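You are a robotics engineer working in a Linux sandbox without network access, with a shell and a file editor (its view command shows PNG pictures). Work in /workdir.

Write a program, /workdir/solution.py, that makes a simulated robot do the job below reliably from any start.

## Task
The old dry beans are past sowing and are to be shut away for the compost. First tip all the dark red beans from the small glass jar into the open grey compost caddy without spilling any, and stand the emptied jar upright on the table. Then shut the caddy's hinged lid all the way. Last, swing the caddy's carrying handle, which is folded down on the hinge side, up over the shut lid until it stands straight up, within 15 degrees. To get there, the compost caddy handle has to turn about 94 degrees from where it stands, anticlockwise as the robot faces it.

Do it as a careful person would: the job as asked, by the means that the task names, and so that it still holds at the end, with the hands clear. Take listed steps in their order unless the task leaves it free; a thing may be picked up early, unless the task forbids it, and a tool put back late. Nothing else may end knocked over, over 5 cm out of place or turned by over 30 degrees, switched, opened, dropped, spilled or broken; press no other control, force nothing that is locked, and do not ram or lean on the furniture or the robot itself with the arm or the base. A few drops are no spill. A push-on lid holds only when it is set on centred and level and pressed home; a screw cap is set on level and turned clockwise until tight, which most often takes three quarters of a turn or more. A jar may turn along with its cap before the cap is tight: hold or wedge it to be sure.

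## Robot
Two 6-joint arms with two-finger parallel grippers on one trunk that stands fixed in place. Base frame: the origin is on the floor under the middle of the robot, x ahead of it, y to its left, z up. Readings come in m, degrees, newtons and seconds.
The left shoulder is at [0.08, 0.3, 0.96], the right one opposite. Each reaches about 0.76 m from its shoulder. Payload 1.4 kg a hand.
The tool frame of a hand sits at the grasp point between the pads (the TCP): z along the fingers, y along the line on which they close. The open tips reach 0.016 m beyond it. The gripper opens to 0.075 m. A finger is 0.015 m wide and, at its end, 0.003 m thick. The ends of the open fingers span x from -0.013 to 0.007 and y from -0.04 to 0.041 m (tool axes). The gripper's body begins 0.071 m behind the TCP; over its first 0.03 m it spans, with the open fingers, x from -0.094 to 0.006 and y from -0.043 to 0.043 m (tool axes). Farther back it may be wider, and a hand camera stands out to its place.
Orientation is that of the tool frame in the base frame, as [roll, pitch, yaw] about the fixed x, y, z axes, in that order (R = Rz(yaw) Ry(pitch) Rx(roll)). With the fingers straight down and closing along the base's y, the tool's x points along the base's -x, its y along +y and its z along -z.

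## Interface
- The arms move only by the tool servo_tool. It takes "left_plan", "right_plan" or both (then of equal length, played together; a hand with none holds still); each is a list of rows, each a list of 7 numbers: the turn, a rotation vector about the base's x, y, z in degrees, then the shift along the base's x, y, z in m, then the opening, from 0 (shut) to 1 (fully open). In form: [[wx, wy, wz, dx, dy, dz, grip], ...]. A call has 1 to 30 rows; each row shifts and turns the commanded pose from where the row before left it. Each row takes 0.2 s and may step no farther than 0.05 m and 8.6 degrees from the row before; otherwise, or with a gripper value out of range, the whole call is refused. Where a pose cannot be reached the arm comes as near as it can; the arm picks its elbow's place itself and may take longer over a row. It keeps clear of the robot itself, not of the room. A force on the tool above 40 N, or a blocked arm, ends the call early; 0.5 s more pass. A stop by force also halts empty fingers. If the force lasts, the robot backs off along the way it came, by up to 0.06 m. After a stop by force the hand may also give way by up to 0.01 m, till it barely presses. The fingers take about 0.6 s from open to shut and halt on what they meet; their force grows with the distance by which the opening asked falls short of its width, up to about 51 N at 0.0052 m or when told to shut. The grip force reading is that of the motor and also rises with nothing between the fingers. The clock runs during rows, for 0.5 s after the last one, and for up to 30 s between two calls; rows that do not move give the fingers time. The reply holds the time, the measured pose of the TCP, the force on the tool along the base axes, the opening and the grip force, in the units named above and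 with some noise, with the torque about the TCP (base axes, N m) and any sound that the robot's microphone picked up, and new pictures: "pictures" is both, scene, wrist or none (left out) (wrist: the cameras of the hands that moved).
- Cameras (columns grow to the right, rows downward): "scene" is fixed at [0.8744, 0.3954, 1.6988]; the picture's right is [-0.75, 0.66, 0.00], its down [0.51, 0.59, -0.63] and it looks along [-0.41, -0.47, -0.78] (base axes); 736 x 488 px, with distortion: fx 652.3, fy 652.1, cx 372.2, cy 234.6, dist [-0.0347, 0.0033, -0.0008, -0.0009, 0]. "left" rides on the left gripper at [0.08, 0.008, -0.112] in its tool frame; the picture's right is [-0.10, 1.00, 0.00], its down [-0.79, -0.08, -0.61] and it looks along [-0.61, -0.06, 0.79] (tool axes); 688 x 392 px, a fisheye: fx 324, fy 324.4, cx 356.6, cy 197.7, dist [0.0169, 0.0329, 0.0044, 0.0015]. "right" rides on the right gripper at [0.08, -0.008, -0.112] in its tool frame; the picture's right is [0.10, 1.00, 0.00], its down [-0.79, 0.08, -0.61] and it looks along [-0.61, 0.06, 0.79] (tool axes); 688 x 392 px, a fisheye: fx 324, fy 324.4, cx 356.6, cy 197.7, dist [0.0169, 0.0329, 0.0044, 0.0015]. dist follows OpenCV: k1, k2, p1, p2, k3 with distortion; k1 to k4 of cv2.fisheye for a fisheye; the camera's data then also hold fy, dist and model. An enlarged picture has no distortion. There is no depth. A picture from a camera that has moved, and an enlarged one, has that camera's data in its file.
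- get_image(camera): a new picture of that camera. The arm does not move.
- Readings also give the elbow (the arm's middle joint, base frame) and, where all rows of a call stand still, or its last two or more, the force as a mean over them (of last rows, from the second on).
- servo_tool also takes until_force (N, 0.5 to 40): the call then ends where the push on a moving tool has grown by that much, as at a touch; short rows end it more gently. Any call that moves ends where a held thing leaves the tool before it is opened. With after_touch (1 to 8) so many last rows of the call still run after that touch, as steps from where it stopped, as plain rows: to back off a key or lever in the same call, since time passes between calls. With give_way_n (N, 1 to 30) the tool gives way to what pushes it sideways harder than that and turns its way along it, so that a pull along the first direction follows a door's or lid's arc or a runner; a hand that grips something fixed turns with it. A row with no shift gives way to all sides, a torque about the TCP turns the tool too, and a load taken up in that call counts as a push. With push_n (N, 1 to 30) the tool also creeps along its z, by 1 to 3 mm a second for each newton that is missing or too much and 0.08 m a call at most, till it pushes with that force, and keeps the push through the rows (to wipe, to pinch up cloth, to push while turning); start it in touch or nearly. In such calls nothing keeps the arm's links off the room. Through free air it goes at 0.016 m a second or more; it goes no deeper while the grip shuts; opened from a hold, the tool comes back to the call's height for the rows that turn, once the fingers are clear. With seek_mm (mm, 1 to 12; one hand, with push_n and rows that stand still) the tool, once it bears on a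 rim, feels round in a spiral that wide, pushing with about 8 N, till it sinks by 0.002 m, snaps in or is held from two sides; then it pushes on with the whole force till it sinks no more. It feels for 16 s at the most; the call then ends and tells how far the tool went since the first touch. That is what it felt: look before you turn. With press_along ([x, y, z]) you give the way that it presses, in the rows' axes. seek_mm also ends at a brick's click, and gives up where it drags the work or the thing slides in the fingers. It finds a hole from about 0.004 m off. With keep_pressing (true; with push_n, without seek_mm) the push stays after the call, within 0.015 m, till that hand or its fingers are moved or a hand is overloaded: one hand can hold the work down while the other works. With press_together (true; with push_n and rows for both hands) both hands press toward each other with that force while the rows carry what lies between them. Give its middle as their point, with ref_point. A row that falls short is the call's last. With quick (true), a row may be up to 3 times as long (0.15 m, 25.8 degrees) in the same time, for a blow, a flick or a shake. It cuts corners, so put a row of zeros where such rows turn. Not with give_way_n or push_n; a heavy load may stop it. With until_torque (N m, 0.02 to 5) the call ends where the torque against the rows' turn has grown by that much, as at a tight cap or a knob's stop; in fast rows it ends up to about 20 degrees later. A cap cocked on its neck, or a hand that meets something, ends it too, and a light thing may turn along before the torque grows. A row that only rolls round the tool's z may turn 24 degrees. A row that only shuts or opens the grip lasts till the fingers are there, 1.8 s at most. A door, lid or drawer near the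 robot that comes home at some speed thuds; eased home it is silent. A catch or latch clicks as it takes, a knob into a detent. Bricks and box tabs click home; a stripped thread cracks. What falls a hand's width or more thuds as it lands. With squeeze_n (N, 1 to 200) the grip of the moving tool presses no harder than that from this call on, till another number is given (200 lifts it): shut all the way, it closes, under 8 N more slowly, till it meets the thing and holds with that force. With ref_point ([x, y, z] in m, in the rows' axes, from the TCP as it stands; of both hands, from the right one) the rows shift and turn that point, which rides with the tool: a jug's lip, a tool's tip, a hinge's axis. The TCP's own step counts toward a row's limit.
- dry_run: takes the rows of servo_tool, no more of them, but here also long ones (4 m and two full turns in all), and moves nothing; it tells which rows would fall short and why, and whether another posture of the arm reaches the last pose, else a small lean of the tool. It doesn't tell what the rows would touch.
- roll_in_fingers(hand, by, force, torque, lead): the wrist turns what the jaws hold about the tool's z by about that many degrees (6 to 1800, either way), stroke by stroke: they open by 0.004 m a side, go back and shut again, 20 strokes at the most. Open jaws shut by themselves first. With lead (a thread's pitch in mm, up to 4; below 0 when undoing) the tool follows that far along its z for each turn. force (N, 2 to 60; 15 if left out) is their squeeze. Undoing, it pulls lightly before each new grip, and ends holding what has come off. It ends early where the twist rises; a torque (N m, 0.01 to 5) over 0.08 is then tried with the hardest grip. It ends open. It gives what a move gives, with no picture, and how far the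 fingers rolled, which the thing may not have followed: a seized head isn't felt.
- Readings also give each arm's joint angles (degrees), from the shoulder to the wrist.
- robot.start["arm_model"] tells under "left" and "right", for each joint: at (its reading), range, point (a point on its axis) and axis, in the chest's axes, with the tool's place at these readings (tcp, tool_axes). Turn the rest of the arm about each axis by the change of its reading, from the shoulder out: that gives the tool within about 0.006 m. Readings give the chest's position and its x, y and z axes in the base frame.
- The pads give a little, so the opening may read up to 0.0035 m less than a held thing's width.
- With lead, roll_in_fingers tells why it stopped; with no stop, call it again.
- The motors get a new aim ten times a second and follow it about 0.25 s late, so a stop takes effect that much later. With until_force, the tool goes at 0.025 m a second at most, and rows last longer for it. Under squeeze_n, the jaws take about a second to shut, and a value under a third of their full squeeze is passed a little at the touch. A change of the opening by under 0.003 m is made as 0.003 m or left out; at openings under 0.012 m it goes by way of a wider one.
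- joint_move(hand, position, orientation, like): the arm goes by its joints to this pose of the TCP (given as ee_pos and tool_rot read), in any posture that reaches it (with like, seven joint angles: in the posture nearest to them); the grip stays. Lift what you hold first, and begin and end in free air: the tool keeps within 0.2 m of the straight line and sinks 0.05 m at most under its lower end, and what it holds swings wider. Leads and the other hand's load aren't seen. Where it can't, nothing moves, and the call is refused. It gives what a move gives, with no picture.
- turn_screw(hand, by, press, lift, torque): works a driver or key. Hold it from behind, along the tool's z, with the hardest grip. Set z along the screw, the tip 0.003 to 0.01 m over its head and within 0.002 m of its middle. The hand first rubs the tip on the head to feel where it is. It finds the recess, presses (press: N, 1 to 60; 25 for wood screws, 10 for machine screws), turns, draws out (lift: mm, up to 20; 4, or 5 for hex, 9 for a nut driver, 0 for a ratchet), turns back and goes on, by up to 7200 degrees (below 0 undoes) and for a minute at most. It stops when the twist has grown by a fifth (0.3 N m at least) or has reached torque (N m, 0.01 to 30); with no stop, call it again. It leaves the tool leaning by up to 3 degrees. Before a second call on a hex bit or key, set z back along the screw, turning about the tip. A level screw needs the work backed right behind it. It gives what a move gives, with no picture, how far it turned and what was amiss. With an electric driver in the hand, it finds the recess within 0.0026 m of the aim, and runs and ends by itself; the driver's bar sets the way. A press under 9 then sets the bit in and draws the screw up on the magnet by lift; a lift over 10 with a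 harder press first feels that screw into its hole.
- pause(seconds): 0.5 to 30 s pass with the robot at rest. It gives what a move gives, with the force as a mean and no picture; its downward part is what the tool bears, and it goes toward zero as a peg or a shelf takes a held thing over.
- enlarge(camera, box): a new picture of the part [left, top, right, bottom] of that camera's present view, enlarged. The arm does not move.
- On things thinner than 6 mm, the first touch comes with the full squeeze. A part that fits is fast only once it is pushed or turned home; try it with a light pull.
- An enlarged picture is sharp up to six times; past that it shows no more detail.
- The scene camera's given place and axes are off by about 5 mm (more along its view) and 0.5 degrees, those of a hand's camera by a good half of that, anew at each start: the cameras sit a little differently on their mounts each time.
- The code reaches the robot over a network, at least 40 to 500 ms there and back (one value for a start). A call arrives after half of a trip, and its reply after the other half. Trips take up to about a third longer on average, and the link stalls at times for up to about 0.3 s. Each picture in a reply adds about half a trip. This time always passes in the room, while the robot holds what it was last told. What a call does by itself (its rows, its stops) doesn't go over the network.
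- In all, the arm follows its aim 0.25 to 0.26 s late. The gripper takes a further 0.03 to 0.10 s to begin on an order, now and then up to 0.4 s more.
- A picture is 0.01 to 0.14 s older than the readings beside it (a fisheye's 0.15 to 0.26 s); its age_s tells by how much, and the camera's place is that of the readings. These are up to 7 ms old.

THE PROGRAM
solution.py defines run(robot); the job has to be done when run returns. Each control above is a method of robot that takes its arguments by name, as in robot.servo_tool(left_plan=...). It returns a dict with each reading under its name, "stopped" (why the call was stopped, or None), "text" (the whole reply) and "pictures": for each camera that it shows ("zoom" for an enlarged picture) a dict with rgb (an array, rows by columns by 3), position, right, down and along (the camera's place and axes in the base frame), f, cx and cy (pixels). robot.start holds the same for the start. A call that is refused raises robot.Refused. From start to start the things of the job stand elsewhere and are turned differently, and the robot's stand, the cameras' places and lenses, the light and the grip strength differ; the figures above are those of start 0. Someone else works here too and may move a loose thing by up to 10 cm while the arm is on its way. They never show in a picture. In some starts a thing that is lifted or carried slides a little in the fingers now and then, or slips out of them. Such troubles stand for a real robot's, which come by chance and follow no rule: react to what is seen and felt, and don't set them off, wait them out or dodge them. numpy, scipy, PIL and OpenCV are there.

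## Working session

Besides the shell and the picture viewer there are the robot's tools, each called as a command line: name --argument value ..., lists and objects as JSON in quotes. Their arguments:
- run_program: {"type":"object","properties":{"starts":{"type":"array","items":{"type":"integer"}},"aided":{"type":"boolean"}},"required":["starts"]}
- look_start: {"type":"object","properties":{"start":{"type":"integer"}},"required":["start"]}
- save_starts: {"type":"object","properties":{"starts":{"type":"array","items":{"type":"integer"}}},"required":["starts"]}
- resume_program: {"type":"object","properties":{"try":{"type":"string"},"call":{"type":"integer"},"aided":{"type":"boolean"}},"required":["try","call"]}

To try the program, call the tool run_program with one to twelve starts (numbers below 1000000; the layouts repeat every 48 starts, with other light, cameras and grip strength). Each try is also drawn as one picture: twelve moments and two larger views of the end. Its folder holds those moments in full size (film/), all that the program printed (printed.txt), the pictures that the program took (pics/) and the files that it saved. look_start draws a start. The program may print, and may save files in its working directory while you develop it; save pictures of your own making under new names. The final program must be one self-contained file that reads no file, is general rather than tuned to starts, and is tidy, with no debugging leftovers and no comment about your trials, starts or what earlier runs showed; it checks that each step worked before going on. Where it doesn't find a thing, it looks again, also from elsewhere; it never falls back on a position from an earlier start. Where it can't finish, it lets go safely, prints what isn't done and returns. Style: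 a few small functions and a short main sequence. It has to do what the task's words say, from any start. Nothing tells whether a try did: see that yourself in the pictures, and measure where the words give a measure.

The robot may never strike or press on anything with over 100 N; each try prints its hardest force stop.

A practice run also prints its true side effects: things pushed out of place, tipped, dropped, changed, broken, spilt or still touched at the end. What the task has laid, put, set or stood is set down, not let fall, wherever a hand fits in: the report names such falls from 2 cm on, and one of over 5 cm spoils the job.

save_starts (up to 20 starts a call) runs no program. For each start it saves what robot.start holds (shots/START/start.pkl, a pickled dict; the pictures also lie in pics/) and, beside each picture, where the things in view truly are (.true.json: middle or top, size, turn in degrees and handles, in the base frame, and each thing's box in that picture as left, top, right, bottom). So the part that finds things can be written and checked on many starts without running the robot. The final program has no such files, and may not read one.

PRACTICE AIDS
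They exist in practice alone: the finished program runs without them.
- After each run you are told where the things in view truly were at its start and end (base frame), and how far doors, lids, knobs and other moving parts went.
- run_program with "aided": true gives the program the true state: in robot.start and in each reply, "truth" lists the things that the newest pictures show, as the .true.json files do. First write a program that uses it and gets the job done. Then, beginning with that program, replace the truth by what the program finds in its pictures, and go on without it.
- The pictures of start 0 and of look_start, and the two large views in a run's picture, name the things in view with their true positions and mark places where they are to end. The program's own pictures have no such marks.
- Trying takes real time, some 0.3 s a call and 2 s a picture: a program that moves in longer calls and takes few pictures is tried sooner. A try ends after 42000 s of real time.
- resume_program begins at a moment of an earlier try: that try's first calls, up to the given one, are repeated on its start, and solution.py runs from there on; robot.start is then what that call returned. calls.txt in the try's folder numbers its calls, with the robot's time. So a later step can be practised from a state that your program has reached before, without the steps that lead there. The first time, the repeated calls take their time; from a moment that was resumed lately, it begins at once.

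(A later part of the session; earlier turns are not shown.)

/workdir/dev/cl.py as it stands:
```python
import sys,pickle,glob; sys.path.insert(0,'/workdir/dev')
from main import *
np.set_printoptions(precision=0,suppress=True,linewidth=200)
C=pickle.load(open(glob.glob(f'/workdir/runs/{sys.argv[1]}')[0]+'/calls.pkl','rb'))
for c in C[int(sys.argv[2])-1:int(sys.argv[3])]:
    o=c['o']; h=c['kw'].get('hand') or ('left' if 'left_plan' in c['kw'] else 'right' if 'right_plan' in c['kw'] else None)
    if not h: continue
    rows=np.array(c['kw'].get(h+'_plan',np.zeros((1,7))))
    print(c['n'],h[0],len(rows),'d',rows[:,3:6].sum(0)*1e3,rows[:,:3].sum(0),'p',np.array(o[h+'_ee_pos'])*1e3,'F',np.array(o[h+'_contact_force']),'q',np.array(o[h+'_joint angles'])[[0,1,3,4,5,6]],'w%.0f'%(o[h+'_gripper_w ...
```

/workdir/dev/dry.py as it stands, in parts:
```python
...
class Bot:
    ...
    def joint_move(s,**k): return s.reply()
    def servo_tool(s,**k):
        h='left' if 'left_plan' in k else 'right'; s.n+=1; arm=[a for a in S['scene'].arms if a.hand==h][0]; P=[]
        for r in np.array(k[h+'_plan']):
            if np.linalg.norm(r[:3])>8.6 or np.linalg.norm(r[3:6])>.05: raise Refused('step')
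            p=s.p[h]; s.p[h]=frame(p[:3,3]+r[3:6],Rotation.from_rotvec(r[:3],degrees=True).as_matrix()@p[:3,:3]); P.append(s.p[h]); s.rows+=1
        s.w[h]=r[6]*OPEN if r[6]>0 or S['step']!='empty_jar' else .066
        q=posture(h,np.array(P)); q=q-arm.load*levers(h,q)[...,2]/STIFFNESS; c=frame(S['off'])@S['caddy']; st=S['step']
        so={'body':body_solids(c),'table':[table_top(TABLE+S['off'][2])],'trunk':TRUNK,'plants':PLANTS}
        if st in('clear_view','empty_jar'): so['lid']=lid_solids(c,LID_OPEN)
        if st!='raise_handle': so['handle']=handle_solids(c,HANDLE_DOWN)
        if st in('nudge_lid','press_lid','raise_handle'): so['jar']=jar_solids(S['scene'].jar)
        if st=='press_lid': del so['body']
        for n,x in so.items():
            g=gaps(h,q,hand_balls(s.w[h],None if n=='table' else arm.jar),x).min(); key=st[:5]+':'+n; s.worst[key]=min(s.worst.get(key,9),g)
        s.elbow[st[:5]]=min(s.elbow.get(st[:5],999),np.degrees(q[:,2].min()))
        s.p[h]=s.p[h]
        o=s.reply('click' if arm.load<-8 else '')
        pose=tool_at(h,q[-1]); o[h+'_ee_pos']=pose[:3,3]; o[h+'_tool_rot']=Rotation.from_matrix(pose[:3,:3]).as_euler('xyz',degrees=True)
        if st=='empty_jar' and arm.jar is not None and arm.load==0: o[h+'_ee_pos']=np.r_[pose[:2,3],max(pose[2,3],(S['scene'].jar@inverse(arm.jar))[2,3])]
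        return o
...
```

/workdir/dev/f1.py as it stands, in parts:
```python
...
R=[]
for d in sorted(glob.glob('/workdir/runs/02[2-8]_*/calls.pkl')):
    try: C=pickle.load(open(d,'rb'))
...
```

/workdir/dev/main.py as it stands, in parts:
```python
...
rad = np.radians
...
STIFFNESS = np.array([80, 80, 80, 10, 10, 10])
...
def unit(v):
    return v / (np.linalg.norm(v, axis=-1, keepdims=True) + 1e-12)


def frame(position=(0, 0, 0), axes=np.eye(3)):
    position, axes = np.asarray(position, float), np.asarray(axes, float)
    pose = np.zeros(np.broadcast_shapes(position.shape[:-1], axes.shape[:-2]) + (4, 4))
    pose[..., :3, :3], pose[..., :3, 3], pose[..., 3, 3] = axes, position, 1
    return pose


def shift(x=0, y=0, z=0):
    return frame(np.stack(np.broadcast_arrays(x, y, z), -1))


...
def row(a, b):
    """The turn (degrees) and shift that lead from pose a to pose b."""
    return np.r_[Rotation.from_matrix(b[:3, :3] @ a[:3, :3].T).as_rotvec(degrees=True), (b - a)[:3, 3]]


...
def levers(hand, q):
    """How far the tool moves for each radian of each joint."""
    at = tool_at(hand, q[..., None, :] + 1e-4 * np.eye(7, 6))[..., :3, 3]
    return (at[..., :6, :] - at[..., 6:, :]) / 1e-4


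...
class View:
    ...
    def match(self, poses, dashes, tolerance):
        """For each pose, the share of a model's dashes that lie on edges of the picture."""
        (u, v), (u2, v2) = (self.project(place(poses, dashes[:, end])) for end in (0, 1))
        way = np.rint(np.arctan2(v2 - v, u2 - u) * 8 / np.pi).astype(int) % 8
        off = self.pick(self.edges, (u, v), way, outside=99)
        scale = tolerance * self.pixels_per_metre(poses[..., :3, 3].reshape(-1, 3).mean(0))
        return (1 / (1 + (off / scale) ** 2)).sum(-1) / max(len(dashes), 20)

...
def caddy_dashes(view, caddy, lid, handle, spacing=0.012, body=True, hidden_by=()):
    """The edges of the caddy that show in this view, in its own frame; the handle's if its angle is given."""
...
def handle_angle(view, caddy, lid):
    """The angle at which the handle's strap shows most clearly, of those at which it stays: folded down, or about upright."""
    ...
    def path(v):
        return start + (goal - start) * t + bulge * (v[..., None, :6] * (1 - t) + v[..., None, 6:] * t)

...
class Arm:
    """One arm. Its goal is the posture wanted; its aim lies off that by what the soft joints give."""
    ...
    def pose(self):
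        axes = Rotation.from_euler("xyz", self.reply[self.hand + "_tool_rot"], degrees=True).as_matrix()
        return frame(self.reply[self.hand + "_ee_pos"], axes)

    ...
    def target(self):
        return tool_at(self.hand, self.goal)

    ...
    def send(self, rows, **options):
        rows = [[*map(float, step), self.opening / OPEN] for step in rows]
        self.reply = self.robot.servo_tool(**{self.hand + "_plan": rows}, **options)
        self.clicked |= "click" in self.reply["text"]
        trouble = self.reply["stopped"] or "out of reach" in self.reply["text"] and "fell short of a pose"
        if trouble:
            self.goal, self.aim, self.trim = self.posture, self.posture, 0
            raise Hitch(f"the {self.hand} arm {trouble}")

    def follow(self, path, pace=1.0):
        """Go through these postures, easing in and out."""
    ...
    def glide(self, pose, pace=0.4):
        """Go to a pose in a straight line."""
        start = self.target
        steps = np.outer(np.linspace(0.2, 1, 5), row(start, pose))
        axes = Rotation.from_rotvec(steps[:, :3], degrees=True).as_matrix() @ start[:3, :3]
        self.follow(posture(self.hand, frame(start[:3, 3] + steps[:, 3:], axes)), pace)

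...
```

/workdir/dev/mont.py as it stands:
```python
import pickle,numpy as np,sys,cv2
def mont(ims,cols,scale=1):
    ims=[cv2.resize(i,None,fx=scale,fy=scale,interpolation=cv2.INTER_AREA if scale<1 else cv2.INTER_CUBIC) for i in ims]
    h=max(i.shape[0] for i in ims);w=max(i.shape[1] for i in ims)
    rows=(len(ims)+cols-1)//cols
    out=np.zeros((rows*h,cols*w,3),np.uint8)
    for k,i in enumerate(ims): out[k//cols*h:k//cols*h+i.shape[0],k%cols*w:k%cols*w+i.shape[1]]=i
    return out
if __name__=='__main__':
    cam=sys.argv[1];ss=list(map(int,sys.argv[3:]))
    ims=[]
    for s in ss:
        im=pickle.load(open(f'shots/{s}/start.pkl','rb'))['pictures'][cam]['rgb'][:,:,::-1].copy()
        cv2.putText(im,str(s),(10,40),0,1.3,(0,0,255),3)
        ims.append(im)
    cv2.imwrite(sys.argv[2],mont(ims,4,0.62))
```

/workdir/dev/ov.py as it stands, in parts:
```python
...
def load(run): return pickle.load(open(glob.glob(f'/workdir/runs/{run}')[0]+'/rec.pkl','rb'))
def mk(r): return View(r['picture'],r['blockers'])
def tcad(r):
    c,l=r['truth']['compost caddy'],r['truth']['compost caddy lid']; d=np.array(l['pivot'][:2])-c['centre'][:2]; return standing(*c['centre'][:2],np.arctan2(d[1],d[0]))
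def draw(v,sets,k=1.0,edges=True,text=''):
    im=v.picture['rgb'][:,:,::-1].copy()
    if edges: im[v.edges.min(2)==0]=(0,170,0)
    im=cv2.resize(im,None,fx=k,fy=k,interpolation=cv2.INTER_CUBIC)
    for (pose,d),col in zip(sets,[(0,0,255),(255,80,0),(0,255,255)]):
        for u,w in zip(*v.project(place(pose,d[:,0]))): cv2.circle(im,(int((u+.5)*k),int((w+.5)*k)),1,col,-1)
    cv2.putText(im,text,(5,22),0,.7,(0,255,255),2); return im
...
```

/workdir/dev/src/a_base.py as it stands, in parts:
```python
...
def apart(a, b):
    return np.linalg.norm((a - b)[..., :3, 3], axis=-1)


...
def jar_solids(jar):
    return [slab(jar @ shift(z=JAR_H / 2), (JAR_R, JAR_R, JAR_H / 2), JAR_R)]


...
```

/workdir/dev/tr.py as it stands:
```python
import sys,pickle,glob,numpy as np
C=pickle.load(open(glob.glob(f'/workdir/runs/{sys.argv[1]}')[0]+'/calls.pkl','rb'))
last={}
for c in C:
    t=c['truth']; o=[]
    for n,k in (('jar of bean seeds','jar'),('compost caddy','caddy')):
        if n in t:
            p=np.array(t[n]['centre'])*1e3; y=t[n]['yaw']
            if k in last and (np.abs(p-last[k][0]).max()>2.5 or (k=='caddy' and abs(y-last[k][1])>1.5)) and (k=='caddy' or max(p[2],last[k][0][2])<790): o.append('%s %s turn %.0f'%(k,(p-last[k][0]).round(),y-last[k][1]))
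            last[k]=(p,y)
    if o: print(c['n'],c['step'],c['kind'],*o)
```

```bash
cd /workdir/dev; python sm.py 030 | cut -c1-330; for s in 91 94; do echo; echo $s; sed -n '/== nudge_lid/,$p' /workdir/runs/030_start$s/log.txt | cut -c1-190; done
```

```text
## 89 (L41) jar0.95 cad0.89 held0.90 pitch ['24', '23', '24'] empty ['0.57'] rest ['[0 0] 0'] beans ['0'] pour ['0.6'] settle max 5 handle [('3.0', '2.2'), ('3.0', '2.2')]
    HITCH empty_jar the caddy has moved
## 90 (L42) jar0.97 cad0.83 held0.86 pitch ['22', '21', '23'] empty ['0.69'] rest ['[0 0] 0'] beans ['0'] pour ['0.3'] settle max 5 handle [('1.5', '1.5'), ('1.5', '1.5')]
    moved: 48 empty_jar jar [-2 -4 0] turn 8
## 91 (L43) jar1.07 cad1.14 held1.12 pitch ['23', '25', '24'] empty ['0.74'] rest ['[0 0] -0'] beans ['0'] pour ['3.6'] settle max 4 handle []
    HITCH press_lid the right arm stopped in row 6 (right hand): the arm was blocked (hand on something outside); the commanded pose is now the measured o
    HITCH press_lid the right arm stopped in row 6 (right hand): the arm was blocked (hand on something outside); the commanded pose is now the measured o
    HITCH press_lid the right arm stopped in row 6 (right hand): the arm was blocked (hand on something outside); the commanded pose is now the measured o
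## 92 (L44) jar1.07 cad0.89 held0.87 pitch ['24', '21', '22'] empty ['0.70'] rest ['[ 0 -1] 0'] beans ['0'] pour ['1.5'] settle max 7 handle [('-1.5', '-0.9'), ('-1.5', '-0.8')]
    HITCH press_lid the right arm stopped in row 6 (right hand): the arm was blocked (hand on something outside); the commanded pose is now the measured o
    moved: 43 empty_jar jar [4 1 0] turn 1
## 93 (L45) jar1.02 cad0.88 held0.96 pitch ['27', '25', '26'] empty ['0.67'] rest ['[0 0] 0'] beans ['0'] pour ['1.3'] settle max 6 handle [('-1.5', '-1.4'), ('-1.5', '-1.4')]
## 94 (L46) jar1.02 cad0.81 held1.02 pitch ['20', '17', '17'] empty ['0.68'] rest ['[0 0] 1'] beans ['0'] pour ['0.6'] settle max 6 handle []
    moved: 68 press_lid caddy [3 1 0] turn 2
## 95 (L47) jar0.84 cad0.84 held0.87 pitch ['19', '15', '18'] empty ['0.45'] rest ['[0 0] 0'] beans ['0'] pour ['0.8'] settle max 5 handle [('4.5', '3.1'), ('4.5', '3.1')]
    moved: 93 raise_handle caddy [3 0 0] turn 0
## 96 (L0) jar0.83 cad0.87 held0.84 pitch ['22', '21', '22'] empty ['0.61'] rest ['[0 0] 0'] beans ['0'] pour ['0.5'] settle max 4 handle [('0.0', '0.2'), ('0.0', '0.2')]
    moved: 20 empty_jar jar [ 0 -4 0] turn 0
## 97 (L1) jar0.92 cad0.80 held0.86 pitch ['23', '25', '26'] empty ['0.59'] rest ['[0 0] -0'] beans ['0'] pour ['5.4'] settle max 5 handle [('1.5', '0.8'), ('1.5', '1.3')]
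## 116 (L20) jar0.93 cad0.83 held0.87 pitch ['17', '16', '20'] empty ['0.55'] rest ['[-57 -12] -0', '[0 0] 0'] beans ['0'] pour ['1.0'] settle max 5 handle [('0.0', '-0.7'), ('4.5', '3.6')]
    HITCH press_lid the right arm stopped in row 5 (right hand): the arm was blocked (hand on something outside); the commanded pose is now the measured o
## 118 (L22) jar0.82 cad0.76 held0.87 pitch ['25', '24', '25'] empty ['0.59'] rest ['[-66   0] -0', '[0 0] 0'] beans ['0'] pour ['1.5'] settle max 7 handle [('-1.5', '-2.7'), ('-1.5', '-2.2')]
    moved: 22 empty_jar jar [-6 0 1] turn 0
## 122 (L26) jar1.05 cad0.87 held0.87 pitch ['23', '23', '23', '23', '24', '22', '26', '21', '23'] empty ['0.71'] rest ['[0 0] 0'] beans ['0'] pour ['2.6', '2.6', '2.6', '2.6'] settle max 6 handle [('-1.5', '-2.4'), ('-1.5', '-1.9')]
    HITCH empty_jar the caddy doesn't stand where the hand expects it
    HITCH empty_jar the caddy doesn't stand where the hand expects it
    HITCH empty_jar the caddy doesn't stand where the hand expects it
    HITCH press_lid the left arm stopped in row 5 (left hand): the arm was blocked (hand on something outside); the commanded pose is now the measured one

91
131.7 == nudge_lid call 50
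131.7 update 51 ['caddy'] missing [] caddy [10  1  0  0] jar [ 5 -1 10] scores [0.59]
131.7 plan_nudge left 0.0
131.7 plan_nudge right 0.1
131.7 route right gap 68 table 173 0.9s
142.2 grip left 0 -> 0.0
142.2 route left gap 34 table 232 0.5s
147.7 update 56 ['caddy'] missing [] caddy [11  1  0  0] jar [ 5 -1 10] scores [0.59]
152.1 == press_lid call 58
152.1 update 59 ['caddy'] missing [] caddy [18 -6  0  1] jar [ 5 -1 10] scores [0.49]
152.1 plan_press left 10.7
152.1 plan_press right 8.1
152.1 route left gap 68 table 253 1.3s
163.1 grip right 0 -> 0.0
163.1 route right gap 38 table 200 1.2s
171.1 update 65 ['caddy'] missing [] caddy [18 -6  0  1] jar [ 5 -1 10] scores [0.45, 0.44, 0.44, 0.43, 0.27, 0.28, 0.27]
179.5    ! 68 ['stopped in row 6 (right hand): the arm was blocked (hand on something outside); the commanded pose is now the measured one']
181.0 HITCH press_lid the right arm stopped in row 6 (right hand): the arm was blocked (hand on something outside); the commanded pose is now the measured one
181.0 PRINT press_lid: the right arm stopped in row 6 (right hand): the arm was blocked (hand on something outside); the commanded pose is now the measured one
181.0 == press_lid call 69
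181.0 update 70 ['caddy'] missing [] caddy [18 -6  0  1] jar [ 5 -1 10] scores [0.45, 0.42, 0.44, 0.43, 0.23, 0.25, 0.33]
181.0 plan_press left 10.6
181.0 plan_press right 8.1
184.4 grip right 0 -> 0.0
184.4 route right gap 38 table 199 1.3s
186.5 update 73 ['caddy'] missing [] caddy [14 -4  0  2] jar [ 5 -1 10] scores [0.43, 0.43, 0.43, 0.44, 0.26, 0.24, 0.31]
194.6    ! 76 ['stopped in row 6 (right hand): the arm was blocked (hand on something outside); the commanded pose is now the measured one']
196.0 HITCH press_lid the right arm stopped in row 6 (right hand): the arm was blocked (hand on something outside); the commanded pose is now the measured one
196.0 PRINT press_lid: the right arm stopped in row 6 (right hand): the arm was blocked (hand on something outside); the commanded pose is now the measured one
196.0 == press_lid call 77
196.0 update 78 ['caddy'] missing [] caddy [14 -6  0 -3] jar [ 5 -1 10] scores [0.42, 0.43, 0.44, 0.42, 0.25, 0.25, 0.24]
196.0 plan_press left 10.2
196.0 plan_press right 7.7
199.3 grip right 0 -> 0.0
199.3 route right gap 38 table 204 0.5s
201.6 update 81 ['caddy'] missing [] caddy [15 -6  0 -4] jar [ 5 -1 10] scores [0.42, 0.41, 0.42, 0.43, 0.25, 0.24, 0.26]
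211.6    ! 85 ['heard: click', 'stopped in row 6 (right hand): the arm was blocked (hand on something outside); the commanded pose is now the measured one']
213.2 HITCH press_lid the right arm stopped in row 6 (right hand): the arm was blocked (hand on something outside); the commanded pose is now the measured one
213.2 PRINT press_lid: the right arm stopped in row 6 (right hand): the arm was blocked (hand on something outside); the commanded pose is now the measured one
213.2 PRINT Not done: pressing the lid shut; standing the handle straight up
213.2 == withdraw call 86
213.2 route right gap 48 table 214 1.1s
221.2 end real 299

94
133.8 == nudge_lid call 53
133.8 update 54 ['caddy'] missing [] caddy [-6  7  0  0] jar [ 4  8 11] scores [0.41, 0.41, 0.41, 0.34, 0.4, 0.31, 0.23]
133.8 plan_nudge left 0.0
133.8 plan_nudge right 0.1
133.8 route right gap 51 table 175 0.4s
147.4 grip left 0 -> 0.0
147.4 route left gap 34 table 235 0.5s
153.9 update 59 ['caddy'] missing [] caddy [-8  8  0  0] jar [ 4  8 11] scores [0.41, 0.41, 0.41, 0.33, 0.39, 0.33, 0.25]
161.3 == press_lid call 61
161.3 update 62 ['caddy'] missing [] caddy [-7  7  0 -1] jar [ 4  8 11] scores [0.42, 0.43, 0.43, 0.41, 0.32, 0.33, 0.21]
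161.3 plan_press left 6.0
161.3 plan_press right 4.8
161.3 route left gap 66 table 253 0.8s
173.7 grip right 0 -> 0.0
173.7 route right gap 39 table 241 0.4s
179.9 update 67 ['caddy'] missing [] caddy [-8  8  0  1] jar [ 4  8 11] scores [0.44, 0.45, 0.44, 0.44, 0.35, 0.13, 0.18]
188.2    ! 71 ['heard: click']
191.4 == raise_handle call 72
191.4 route right gap 49 table 251 0.4s
198.5 update 75 ['caddy'] missing [] caddy [-4  6  0 -1] jar [ 4  8 11] scores [0.39, 0.39, 0.37, 0.34, 0.33, 0.29, 0.22]
198.5 handle -4.5 - true -94.0 lid -0.0
198.5 == withdraw call 76
198.5 end real 297
```

```bash
cd /workdir/dev; python cl.py 030_start91 64 86; echo; grep -n "== press_lid" /workdir/runs/030_start{92,116,122}/log.txt;  grep -n "blocked" /workdir/runs/030_start{92,116,122}/log.txt | grep '!' | cut -c1-100; cat > g11.py <<'EOF'
"""zoom views of the handle measurement, with the evidence by angle"""
from ov import *
ims=[]
for run in sys.argv[1:]:
  run,_,ns=run.partition(':'); ns=[int(n) for n in ns.split(',') if n]
  for r in load(run):
    if r['step']=='raise_handle' and r['camera']=='scene' and r['picture'].get('dist') is None and (not ns or r['n'] in ns):
        v=mk(r); c=r['fits'][0][1]; true=rad(r['truth']['compost caddy handle']['now']); a=handle_angle(v,c,0)
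        ev=lambda a:(lambda d:(v.match(c,d,.002).round(2),len(d)))(caddy_dashes(v,c,0,a,.008,body=False))
        print(run,r['n'],r['fits'][0][2],'found',np.degrees(a),ev(a),'true',np.degrees(true),ev(true))
        ims.append(draw(v,[(c,caddy_dashes(v,c,0,a,.006)),(c,caddy_dashes(v,c,0,true,.008,body=False))],1.2,text='%s %d'%(run[4:],r['n'])))
        ims.append(draw(v,[],1.2,edges=False))
cv2.imwrite('v.png',mont(ims[:8],2))
EOF
python g11.py 030_start94 029_start79:116,117,118,119,120
```

```text
64 r 15 d [ 112.  302. -174.] [-2.  5. 30.] p [703. -36. 996.] F [-7. -3. -1.] q [21. 58. 39. 17. 82. -4.] w0   
66 r 9 d [ -0.   0. -40.] [-0.  0.  0.] p [711. -32. 970.] F [5. 1. 3.] q [21. 58. 48.  5. 82. -4.] w0   
67 r 6 d [-11.  -5. -36.] [-2.  5. -0.] p [710. -32. 968.] F [10.  4.  5.] q [21. 57. 49.  5. 82. -4.] w0   
68 r 6 d [-14.  -6. -34.] [-2.  5. -0.] p [711. -31. 975.] F [ 1. -0.  0.] q [21. 57. 48.  5. 82. -4.] w0 6 (right hand): the arm was blocked (hand on   
69 r 4 d [-9. -1. 24.] [-2.  4.  0.] p [699. -36. 998.] F [-10.  -4.  -2.] q [21. 58. 37. 20. 82. -4.] w0   
71 r 3 d [0. 0. 0.] [0. 0. 0.] p [699. -35. 998.] F [-4. -2. -1.] q [21. 58. 36. 20. 82. -4.] w0   
72 r 5 d [  0.   0. -10.] [ 0. -0.  0.] p [700. -36. 986.] F [-12.  -4.  -2.] q [21. 58. 40. 17. 82. -4.] w0   
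74 r 9 d [  0.  -0. -40.] [-0. -0.  0.] p [710. -31. 970.] F [10.  3.  4.] q [21. 58. 47.  6. 82. -4.] w0   
75 r 6 d [-11.  -5. -36.] [-2.  5. -0.] p [709. -30. 967.] F [4. 1. 6.] q [21. 58. 48.  6. 81. -4.] w0   
76 r 6 d [-14.  -6. -35.] [-2.  5. -0.] p [710. -28. 974.] F [-2. -1. -1.] q [21. 57. 48.  5. 81. -4.] w0 6 (right hand): the arm was blocked (hand on   
77 r 4 d [-8. -4. 25.] [-1.  4. -0.] p [698. -33. 997.] F [-11.  -5.  -3.] q [21. 59. 36. 21. 81. -4.] w0   
79 r 3 d [0. 0. 0.] [0. 0. 0.] p [698. -33. 997.] F [-8. -3. -2.] q [21. 59. 36. 21. 81. -4.] w0   
80 r 6 d [ -7.  -2. -10.] [-1.  2. -3.] p [692. -36. 985.] F [-12.  -5.  -3.] q [22. 57. 40. 20. 84. -3.] w0   
82 r 9 d [ -0.  -0. -40.] [-0. -0. -0.] p [702. -31. 970.] F [8. 3. 4.] q [22. 56. 49.  8. 84. -3.] w0   
83 r 6 d [-12.  -5. -35.] [-2.  5. -0.] p [701. -31. 967.] F [1. 1. 6.] q [22. 56. 49.  8. 84. -3.] w0   
84 r 6 d [-14.  -6. -34.] [-2.  5. -0.] p [700. -33. 964.] F [-10.  -4.   6.] q [22. 56. 48.  9. 84. -3.] w0   
85 r 6 d [-16.  -7. -32.] [-2.  5. -0.] p [702. -31. 967.] F [-3. -1.  1.] q [22. 56. 48.  8. 84. -2.] w0 6 (right hand): the arm was blocked (hand on  click 
86 r 5 d [-7. -3. 32.] [-1.  3. -0.] p [690. -36. 992.] F [-7. -3. -3.] q [22. 57. 38. 22. 84. -3.] w0   

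/workdir/runs/030_start92/log.txt:62:160.6 == press_lid call 58
/workdir/runs/030_start92/log.txt:73:193.5 == press_lid call 69
/workdir/runs/030_start116/log.txt:87:206.6 == press_lid call 94
/workdir/runs/030_start116/log.txt:98:238.5 == press_lid call 107
/workdir/runs/030_start122/log.txt:98:235.3 == press_lid call 71
/workdir/runs/030_start122/log.txt:108:253.9 == press_lid call 80
/workdir/runs/030_start92/log.txt:70:191.5    ! 68 ['heard: click', 'stopped in row 6 (right hand): 
/workdir/runs/030_start116/log.txt:95:236.5    ! 106 ['heard: click', 'stopped in row 5 (right hand)
/workdir/runs/030_start122/log.txt:105:252.0    ! 79 ['heard: click', 'stopped in row 5 (left hand):
030_start94 76 0.497391823577562 found -4.5 (np.float64(0.44), 112) true -94.0 (np.float64(0.27), 72)
029_start79 118 0.6905744150280526 found -9.0 (np.float64(0.66), 104) true -0.6 (np.float64(0.59), 103)
```

View /workdir/dev/v.png

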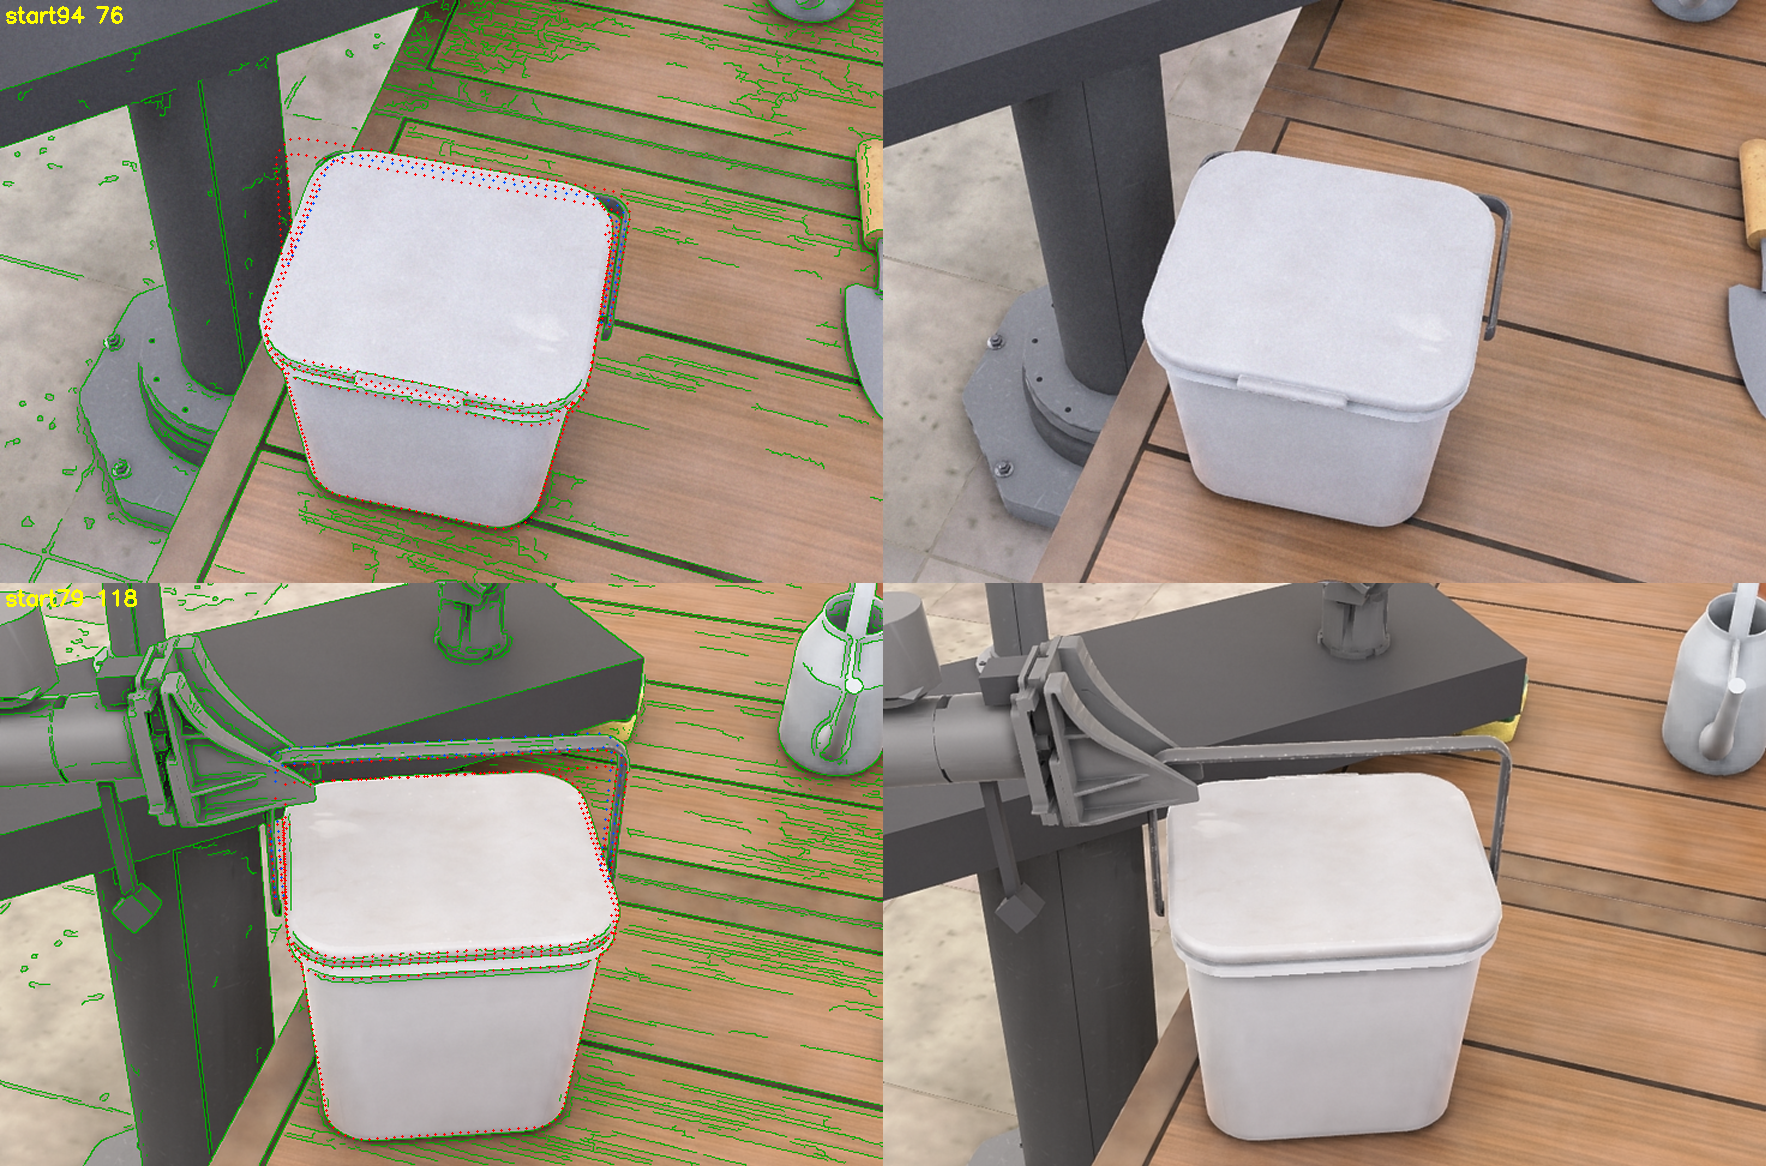

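```bash
cd /workdir/dev; cat > e21.py <<'EOF'
import sys,pickle,glob; sys.path.insert(0,'/workdir/dev')
from main import *
np.set_printoptions(precision=0,suppress=True,linewidth=200)
for d in sorted(glob.glob('/workdir/runs/02[4-9]_*')+glob.glob('/workdir/runs/03*_*')):
    try: C=pickle.load(open(d+'/calls.pkl','rb'))
    except Exception: continue
    cmd=None; out=[]; prev=None
    for c in C:
        if c['step']!='press_lid' or c['kind']!='servo_tool': continue
        h='left' if 'left_plan' in c['kw'] else 'right'; o=c['o']; rows=np.array(c['kw'][h+'_plan'])
        P=frame(o[h+'_ee_pos'],Rotation.from_euler('xyz',o[h+'_tool_rot'],degrees=True).as_matrix())
        s=rows[:,3:6].sum(0)
        if abs(s[2]+.04)<.001 and abs(s[0])<.001: cmd=prev.copy(); out.append('|')
        prev=P
        if cmd is None: continue
        if s[2]>0: cmd=None; continue
        for r in rows: cmd=frame(cmd[:3,3]+r[3:6],Rotation.from_rotvec(r[:3],degrees=True).as_matrix()@cmd[:3,:3])
        e=row(P,cmd); out.append('%.0f/%.0f'%(np.linalg.norm(e[3:])*1e3,np.linalg.norm(e[:3]))+'C'*('click' in o['text'])+'B'*bool(o['stopped']))
    print(d.split('/')[-1].replace('_start','.'),*out,end=';  ')
EOF
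python e21.py | fold -w 220
```

```text
024.1 | 2/0 19/3 36/6 51/9 66/12C;  024.12 | 5/0 13/2 21/3 29/4 34/5C;  024.20 | 19/2 42/7 64/11 84/15C;  024.22 | 4/0 10/1 14/2C;  024.25 | 8/0 13/1 20/2 24/3 28/4C;  024.43 | 11/3 39/7C;  025.15 | 6/0 15/2 23/3 27/4C; 
 025.22 | 5/0 10/1 15/2C;  025.25 | 5/0 12/1 17/1 22/2 26/3C;  025.34 | 4/0 13/2 22/3 27/4C;  025.40 | 4/0 7/1C;  025.47 | 2/0 11/2 20/3 30/5 36/6C;  026.50;  026.51 | 9/1C;  026.52 | 3/0 13/2 23/4 30/5C;  026.53 | 2/1 1
1/1 19/3 26/4C;  026.54 | 3/0 16/3 29/5 42/8 52/10C;  026.55 | 2/0 19/3 32/6C;  026.56 | 7/0 22/3 34/6C;  026.57 | 7/1 27/5 46/8C;  026.58 | 10/0 19/3 29/5C;  026.59 | 4/0C;  026.61 | 2/0 14/2 24/4C;  026.62 | 4/0 23/4 4
1/7 58/10 74/14 94/17C;  027.50 | 5/0 17/3 29/5 39/7C;  027.60 | 5/0 12/1 20/3 27/4 31/5C;  027.63 | 1/1C;  027.64 | 4/0 16/3 26/5C;  027.65 | 6/0 14/2C;  027.66 | 9/0 18/2C;  027.67 | 10/2 37/6 63/11 85/15C;  027.69 | 6
/0 11/1C;  027.71 | 8/0 24/4 39/7 52/9C;  027.72 | 7/1 16/2 21/3C;  027.73 | 6/0 11/1 15/2 20/3C;  027.75 | 8/1 35/6 59/10C;  028.111 | 7/0 15/2 23/3 28/4C;  028.114;  028.121;  028.63 | 2/1C;  028.66;  028.76 | 6/0 16/2
 25/3 32/5C;  028.77 | 6/0 18/3C;  028.78 | 6/1 25/4 42/8C;  028.79 | 6/0 13/1 19/2 21/2C;  028.80 | 20/4 46/8 72/13 96/17 127/23CB;  028.81 | 4/1 7/0C;  028.82;  029.114 | 9/0C;  029.121 | 5/0 9/1 13/1C;  029.63 | 3/0C;
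  029.66 | 12/0 21/3C;  029.79 | 6/0 12/1 19/2 22/2C;  029.82 | 5/0 15/2 26/4 37/6 44/8C;  029.83 | 7/1 28/5 48/9C;  029.84 | 7/0 25/4 43/8 61/11 76/14C;  029.85 | 3/0 22/4 42/8C;  029.86 | 1/0 14/3C;  029.87 | 7/1 26/5 
45/8C;  029.88 | 5/0 10/1 13/1C;  030.116 | 9/2 31/6 54/10 78/14 105/19CB;  030.118 | 2/1C;  030.122 | 9/2 36/7 64/11 97/17CB;  030.89 | 6/0 17/3C;  030.90 | 5/0 16/3 26/5 37/7C;  030.91 | 17/3 52/9 97/16B | 26/4 61/10 1
06/17B | 27/5 61/10 95/15 134/22CB;  030.92 | 15/3 45/8 74/12 107/18CB;  030.93 | 25/5 49/9C;  030.94 | 10/1 31/5 52/9 70/13C;  030.95 | 3/1 12/2 21/4 32/6 38/7C;  030.96 | 3/0 15/2 22/4C;  030.97 | 2/0 20/3 36/6C;  
```

```bash
cd /workdir; cp solution.py dev/stub.py; cat > solution.py <<'EOF'
import sys; sys.path.insert(0,'/workdir/dev')
from main import *
np.set_printoptions(precision=0,suppress=True,linewidth=200)
def show(tag,arm):
    r=arm.reply; print(tag,'t%.1f'%r['time_s'],np.array(r['right_ee_pos'])*1e3,np.array(r['right_contact_force']),[l[:150] for l in r['text'].split('\n') if not l.startswith(('time_s','left_','right_','chest'))])
def run(robot):
    arm=Arm(robot,'right'); arm.opening=0; show('start',arm)
    angles = Rotation.from_matrix(arm.target[:3, :3]).as_euler("xyz", degrees=True)
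    q0=arm.goal
    arm.glide(shift(z=.03)@arm.target)
    P=arm.pose
    arm.reply = robot.joint_move(hand='right', position=arm.target[:3, 3].tolist(), orientation=angles.tolist())
    arm.follow([q0],.2); show('touch',arm)
    way=levers('right',q0); d=-(way.T@(way[:,2]/STIFFNESS)); print(d*1e3)
    try: arm.send(np.zeros((15,6)),push_n=16,press_along=unit(d).tolist())
    except Hitch as e: print(e)
    show('push_n',arm)
    arm.follow([q0],.2)
    for f in (12,16,24):
        arm.load=-f
        try: arm.follow([q0],1.0)
        except Hitch as e: pass
        show(f,arm)
    arm.load=0; arm.glide(shift(z=.05)@arm.target)
EOF
```

```text
(no output)
```

resume_program --try "030_start91" --call 66 --aided true

```text
start 91: the program ran to its end; ended at 195 s after 9 calls; force stops 0; side effects: none; picture: runs/031_start91/film.png
truly, at the start (base frame, m): jar of bean seeds middle [0.742, -0.209, 0.783], turned 70.0 degrees; compost caddy middle [0.653, 0.04, 0.834], turned 66.0 degrees; patio table top [0.88, 0.015, 0.74], turned -90.0 degrees; compost caddy lid middle [0.534, 0.093, 1.019], turned to 108.0 degrees (shut 0.0, open 108.0); compost caddy handle middle [0.568, 0.078, 0.893], turned to -94.0 degrees (shut -94.0, open 94.0); green mixing tub middle [0.71, -0.55, 0.776], turned -90.0 degrees; sponge middle [0.68, 0.615, 0.756]
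truly, at the end (base frame, m): jar of bean seeds middle [0.745, -0.207, 0.783], turned 65.0 degrees; compost caddy middle [0.651, 0.038, 0.834], turned 62.0 degrees; patio table top [0.88, 0.015, 0.74], turned -90.0 degrees; compost caddy lid middle [0.652, 0.038, 0.935], turned to -0.0 degrees (shut 0.0, open 108.0); compost caddy handle middle [0.568, 0.082, 0.893], turned to -94.0 degrees (shut -94.0, open 94.0); soil scoop middle [0.88, -0.32, 0.761], turned -80.0 degrees; monstera plant label middle [0.97, -0.34, 0.741], turned -86.0 degrees
truly, parts that move: compost caddy lid turns from 0 (shut) to 108 (open) degrees: 108 at the start, -0 to 108 on the way, -0 at the end; compost caddy handle turns from -94 (shut) to 94 (open) degrees: -94 at the start, -94 to -94 on the way, -94 at the end
start t175.3 [711. -32. 970.] [6. 2. 2.] ["right joints allow a turn about the tool's z of: [120.0, -110.0]"]
touch t179.7 [713. -32. 972.] [8. 2. 2.] ["right joints allow a turn about the tool's z of: [120.0, -110.0]"]
[ -3.  -1. -13.]
push_n t183.3 [714. -33. 963.] [4. 1. 6.] ["right joints allow a turn about the tool's z of: [120.0, -110.0]"]
12 t186.9 [725. -34. 968.] [-10.  -4.   0.] ["right joints allow a turn about the tool's z of: [120.0, -110.0]", 'heard: click', 'stops so far: 1', 'stopped in row 7 (right hand): the arm was blocked (hand on something outside); the commanded pose is now the measured one']
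16 t190.4 [730. -33. 960.] [-9. -3. -0.] ["right joints allow a turn about the tool's z of: [120.0, -110.0]", 'stops so far: 2', 'stopped in row 12 (right hand): the arm was blocked (hand on something outside); the commanded pose is now the measured one']
24 t193.4 [731. -37. 952.] [-25. -10.  -1.] ["right joints allow a turn about the tool's z of: [120.0, -110.0]", 'stops so far: 3', 'stopped in row 12 (right hand): the arm was blocked (hand on something outside); the commanded pose is now the measured one']
```

```bash
cd /workdir; cp dev/stub.py solution.py; cd dev; grep -n "update\|HITCH\|sight_caddy" /workdir/runs/030_start89/log.txt | head -8 | cut -c1-200; grep -n "update\|HITCH\|sight_caddy\|lined" /workdir/runs/030_start122/log.txt | head -16 | cut -c1-200; cat > g12.py <<'EOF'
"""any recorded views with the caddy: fitted (red), true (blue)"""
from ov import *
ims=[]
for run in sys.argv[1:]:
  run,_,ns=run.partition(':'); ns=[int(n) for n in ns.split(',') if n]
  for r in load(run):
    if r['n'] in ns:
        v=mk(r); t=tcad(r); hid=[] if r['held'] is None else jar_solids(r['held']); fits=[f for f in r['fits'] if apart(f[1],t)<.09] or [(t,t,0)]; f=max(fits,key=lambda f:f[2])
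        print(run,r['n'],r['camera'],[round(x[2],2) for x in r['fits']],row(t,f[1])*[1,1,1,1e3,1e3,1e3],len(caddy_dashes(v,f[0],r['lid'],r['handle'],.005,True,hid)))
        ims.append(draw(v,[(f[1],caddy_dashes(v,f[1],r['lid'],r['handle'],.005,True,hid)),(t,caddy_dashes(v,t,r['lid'],r['handle'],.012,True,hid))],.9,edges=True,text='%s %d %.2f'%(run[4:],r['n'],f[2])))
cv2.imwrite('v.png',mont(ims[:9],3))
EOF

```

```text
2:  0.0 update None ['caddy', 'jar'] missing ['caddy'] caddy None jar [-9  3  0] scores [0.2, 0.14, 0.19, 0.11, 0.08, 0.09, 0.74]
6: 15.9 update 5 ['caddy', 'jar'] missing ['caddy'] caddy None jar [-7  6  0] scores [0.22, 0.2, 0.2, 0.16, 0.13, 0.13, 0.71]
7: 15.9 update 6 ['caddy'] missing ['caddy'] caddy None jar [-7  6  0] scores [0.21, 0.19, 0.2, 0.16, 0.14, 0.13]
9: 27.6 update 8 ['caddy'] missing [] caddy [19  1  0 -1] jar [-7  6  0] scores [0.4, 0.4, 0.31, 0.27, 0.27, 0.29]
15: 47.6 update 14 ['caddy', 'jar'] missing [] caddy [-5  4  0  2] jar [-7 -2  0] scores [0.47, 0.72]
16: 47.6 HITCH empty_jar the caddy has moved
19: 47.6 update 15 ['caddy', 'jar'] missing [] caddy [-5  4  0  2] jar [-6 -2  0] scores [0.49, 0.72]
24: 54.2 update 18 ['caddy', 'jar'] missing [] caddy [-5  4  0  2] jar [-7 -2  0] scores [0.48, 0.72]
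2:  0.0 update None ['caddy', 'jar'] missing [] caddy [-3 -3  0  0] jar [-6 -2  0] scores [0.52, 0.53, 0.44, 0.33, 0.25, 0.33, 1.0]
6: 17.0 update 5 ['caddy', 'jar'] missing [] caddy [-3 -3  0  0] jar [-6 -2  0] scores [0.51, 1.03]
11: 25.3 update 8 ['caddy', 'jar'] missing [] caddy [-4 -3  0  0] jar [-6 -2  0] scores [0.53, 1.02]
32: 75.8 update 27 ['caddy'] missing [] caddy [-4 -2  0  0] jar None scores [0.52]
35: 75.8 HITCH empty_jar the caddy doesn't stand where the hand expects it
44: 99.2 update 31 ['caddy'] missing [] caddy [-5 -3  0  0] jar None scores [0.52]
47: 99.2 HITCH empty_jar the caddy doesn't stand where the hand expects it
56:124.3 update 36 ['caddy'] missing [] caddy [-5 -3  0  0] jar None scores [0.53]
59:124.3 HITCH empty_jar the caddy doesn't stand where the hand expects it
68:147.3 update 40 ['caddy'] missing [] caddy [-4 -2  0  0] jar None scores [0.52]
71:147.3 sight_caddy 41 turn [-2. -1. -0.] 0.98
72:147.3    lined_up [24  5 17] err [19  2 17  0]
91:212.8 update 64 ['caddy'] missing [] caddy [-4 -3  0  0] jar [ 5  1 10] scores [0.51]
97:230.2 update 69 ['caddy'] missing [] caddy [-5 -2  0  0] jar [ 5  1 10] scores [0.52]
99:235.3 update 72 ['caddy'] missing [] caddy [-4 -3  0  0] jar [ 5  1 10] scores [0.52]
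104:242.3 update 75 ['caddy'] missing [] caddy [-6 -3  0  0] jar [ 5  1 10] scores [0.52]
```

```bash
cd /workdir/dev; python g12.py 030_start122:28,32,37,41 030_start89:5,8,14
```

```text
030_start122 28 right [np.float64(1.13), np.float64(0.54)] [-0.5 -1.9  0.1 27.7 -5.3 10. ] 168
030_start122 32 right [np.float64(1.11), np.float64(0.48)] [ 0.9  0.   0.5 18.   4.4 20.4] 172
030_start122 37 right [np.float64(1.11), np.float64(0.54)] [ 0.1 -1.   0.  22.7 -1.1 19. ] 169
030_start122 41 right [np.float64(1.13), np.float64(0.98)] [-1.6 -1.4 -0.4 24.2 -3.2 16.9] 175
030_start89 5 scene [np.float64(0.22), np.float64(0.2), np.float64(0.2), np.float64(0.16), np.float64(0.13), np.float64(0.13), np.float64(0.71)] [0. 0. 0. 0. 0. 0.] 664
030_start89 8 right [np.float64(0.4), np.float64(0.4), np.float64(0.31), np.float64(0.27), np.float64(0.27), np.float64(0.29)] [ 0.   0.  -0.7 19.1  1.3  0. ] 686
030_start89 14 scene [np.float64(0.47), np.float64(0.72)] [ 0.   0.   1.5 -5.4  4.  -0. ] 665
```

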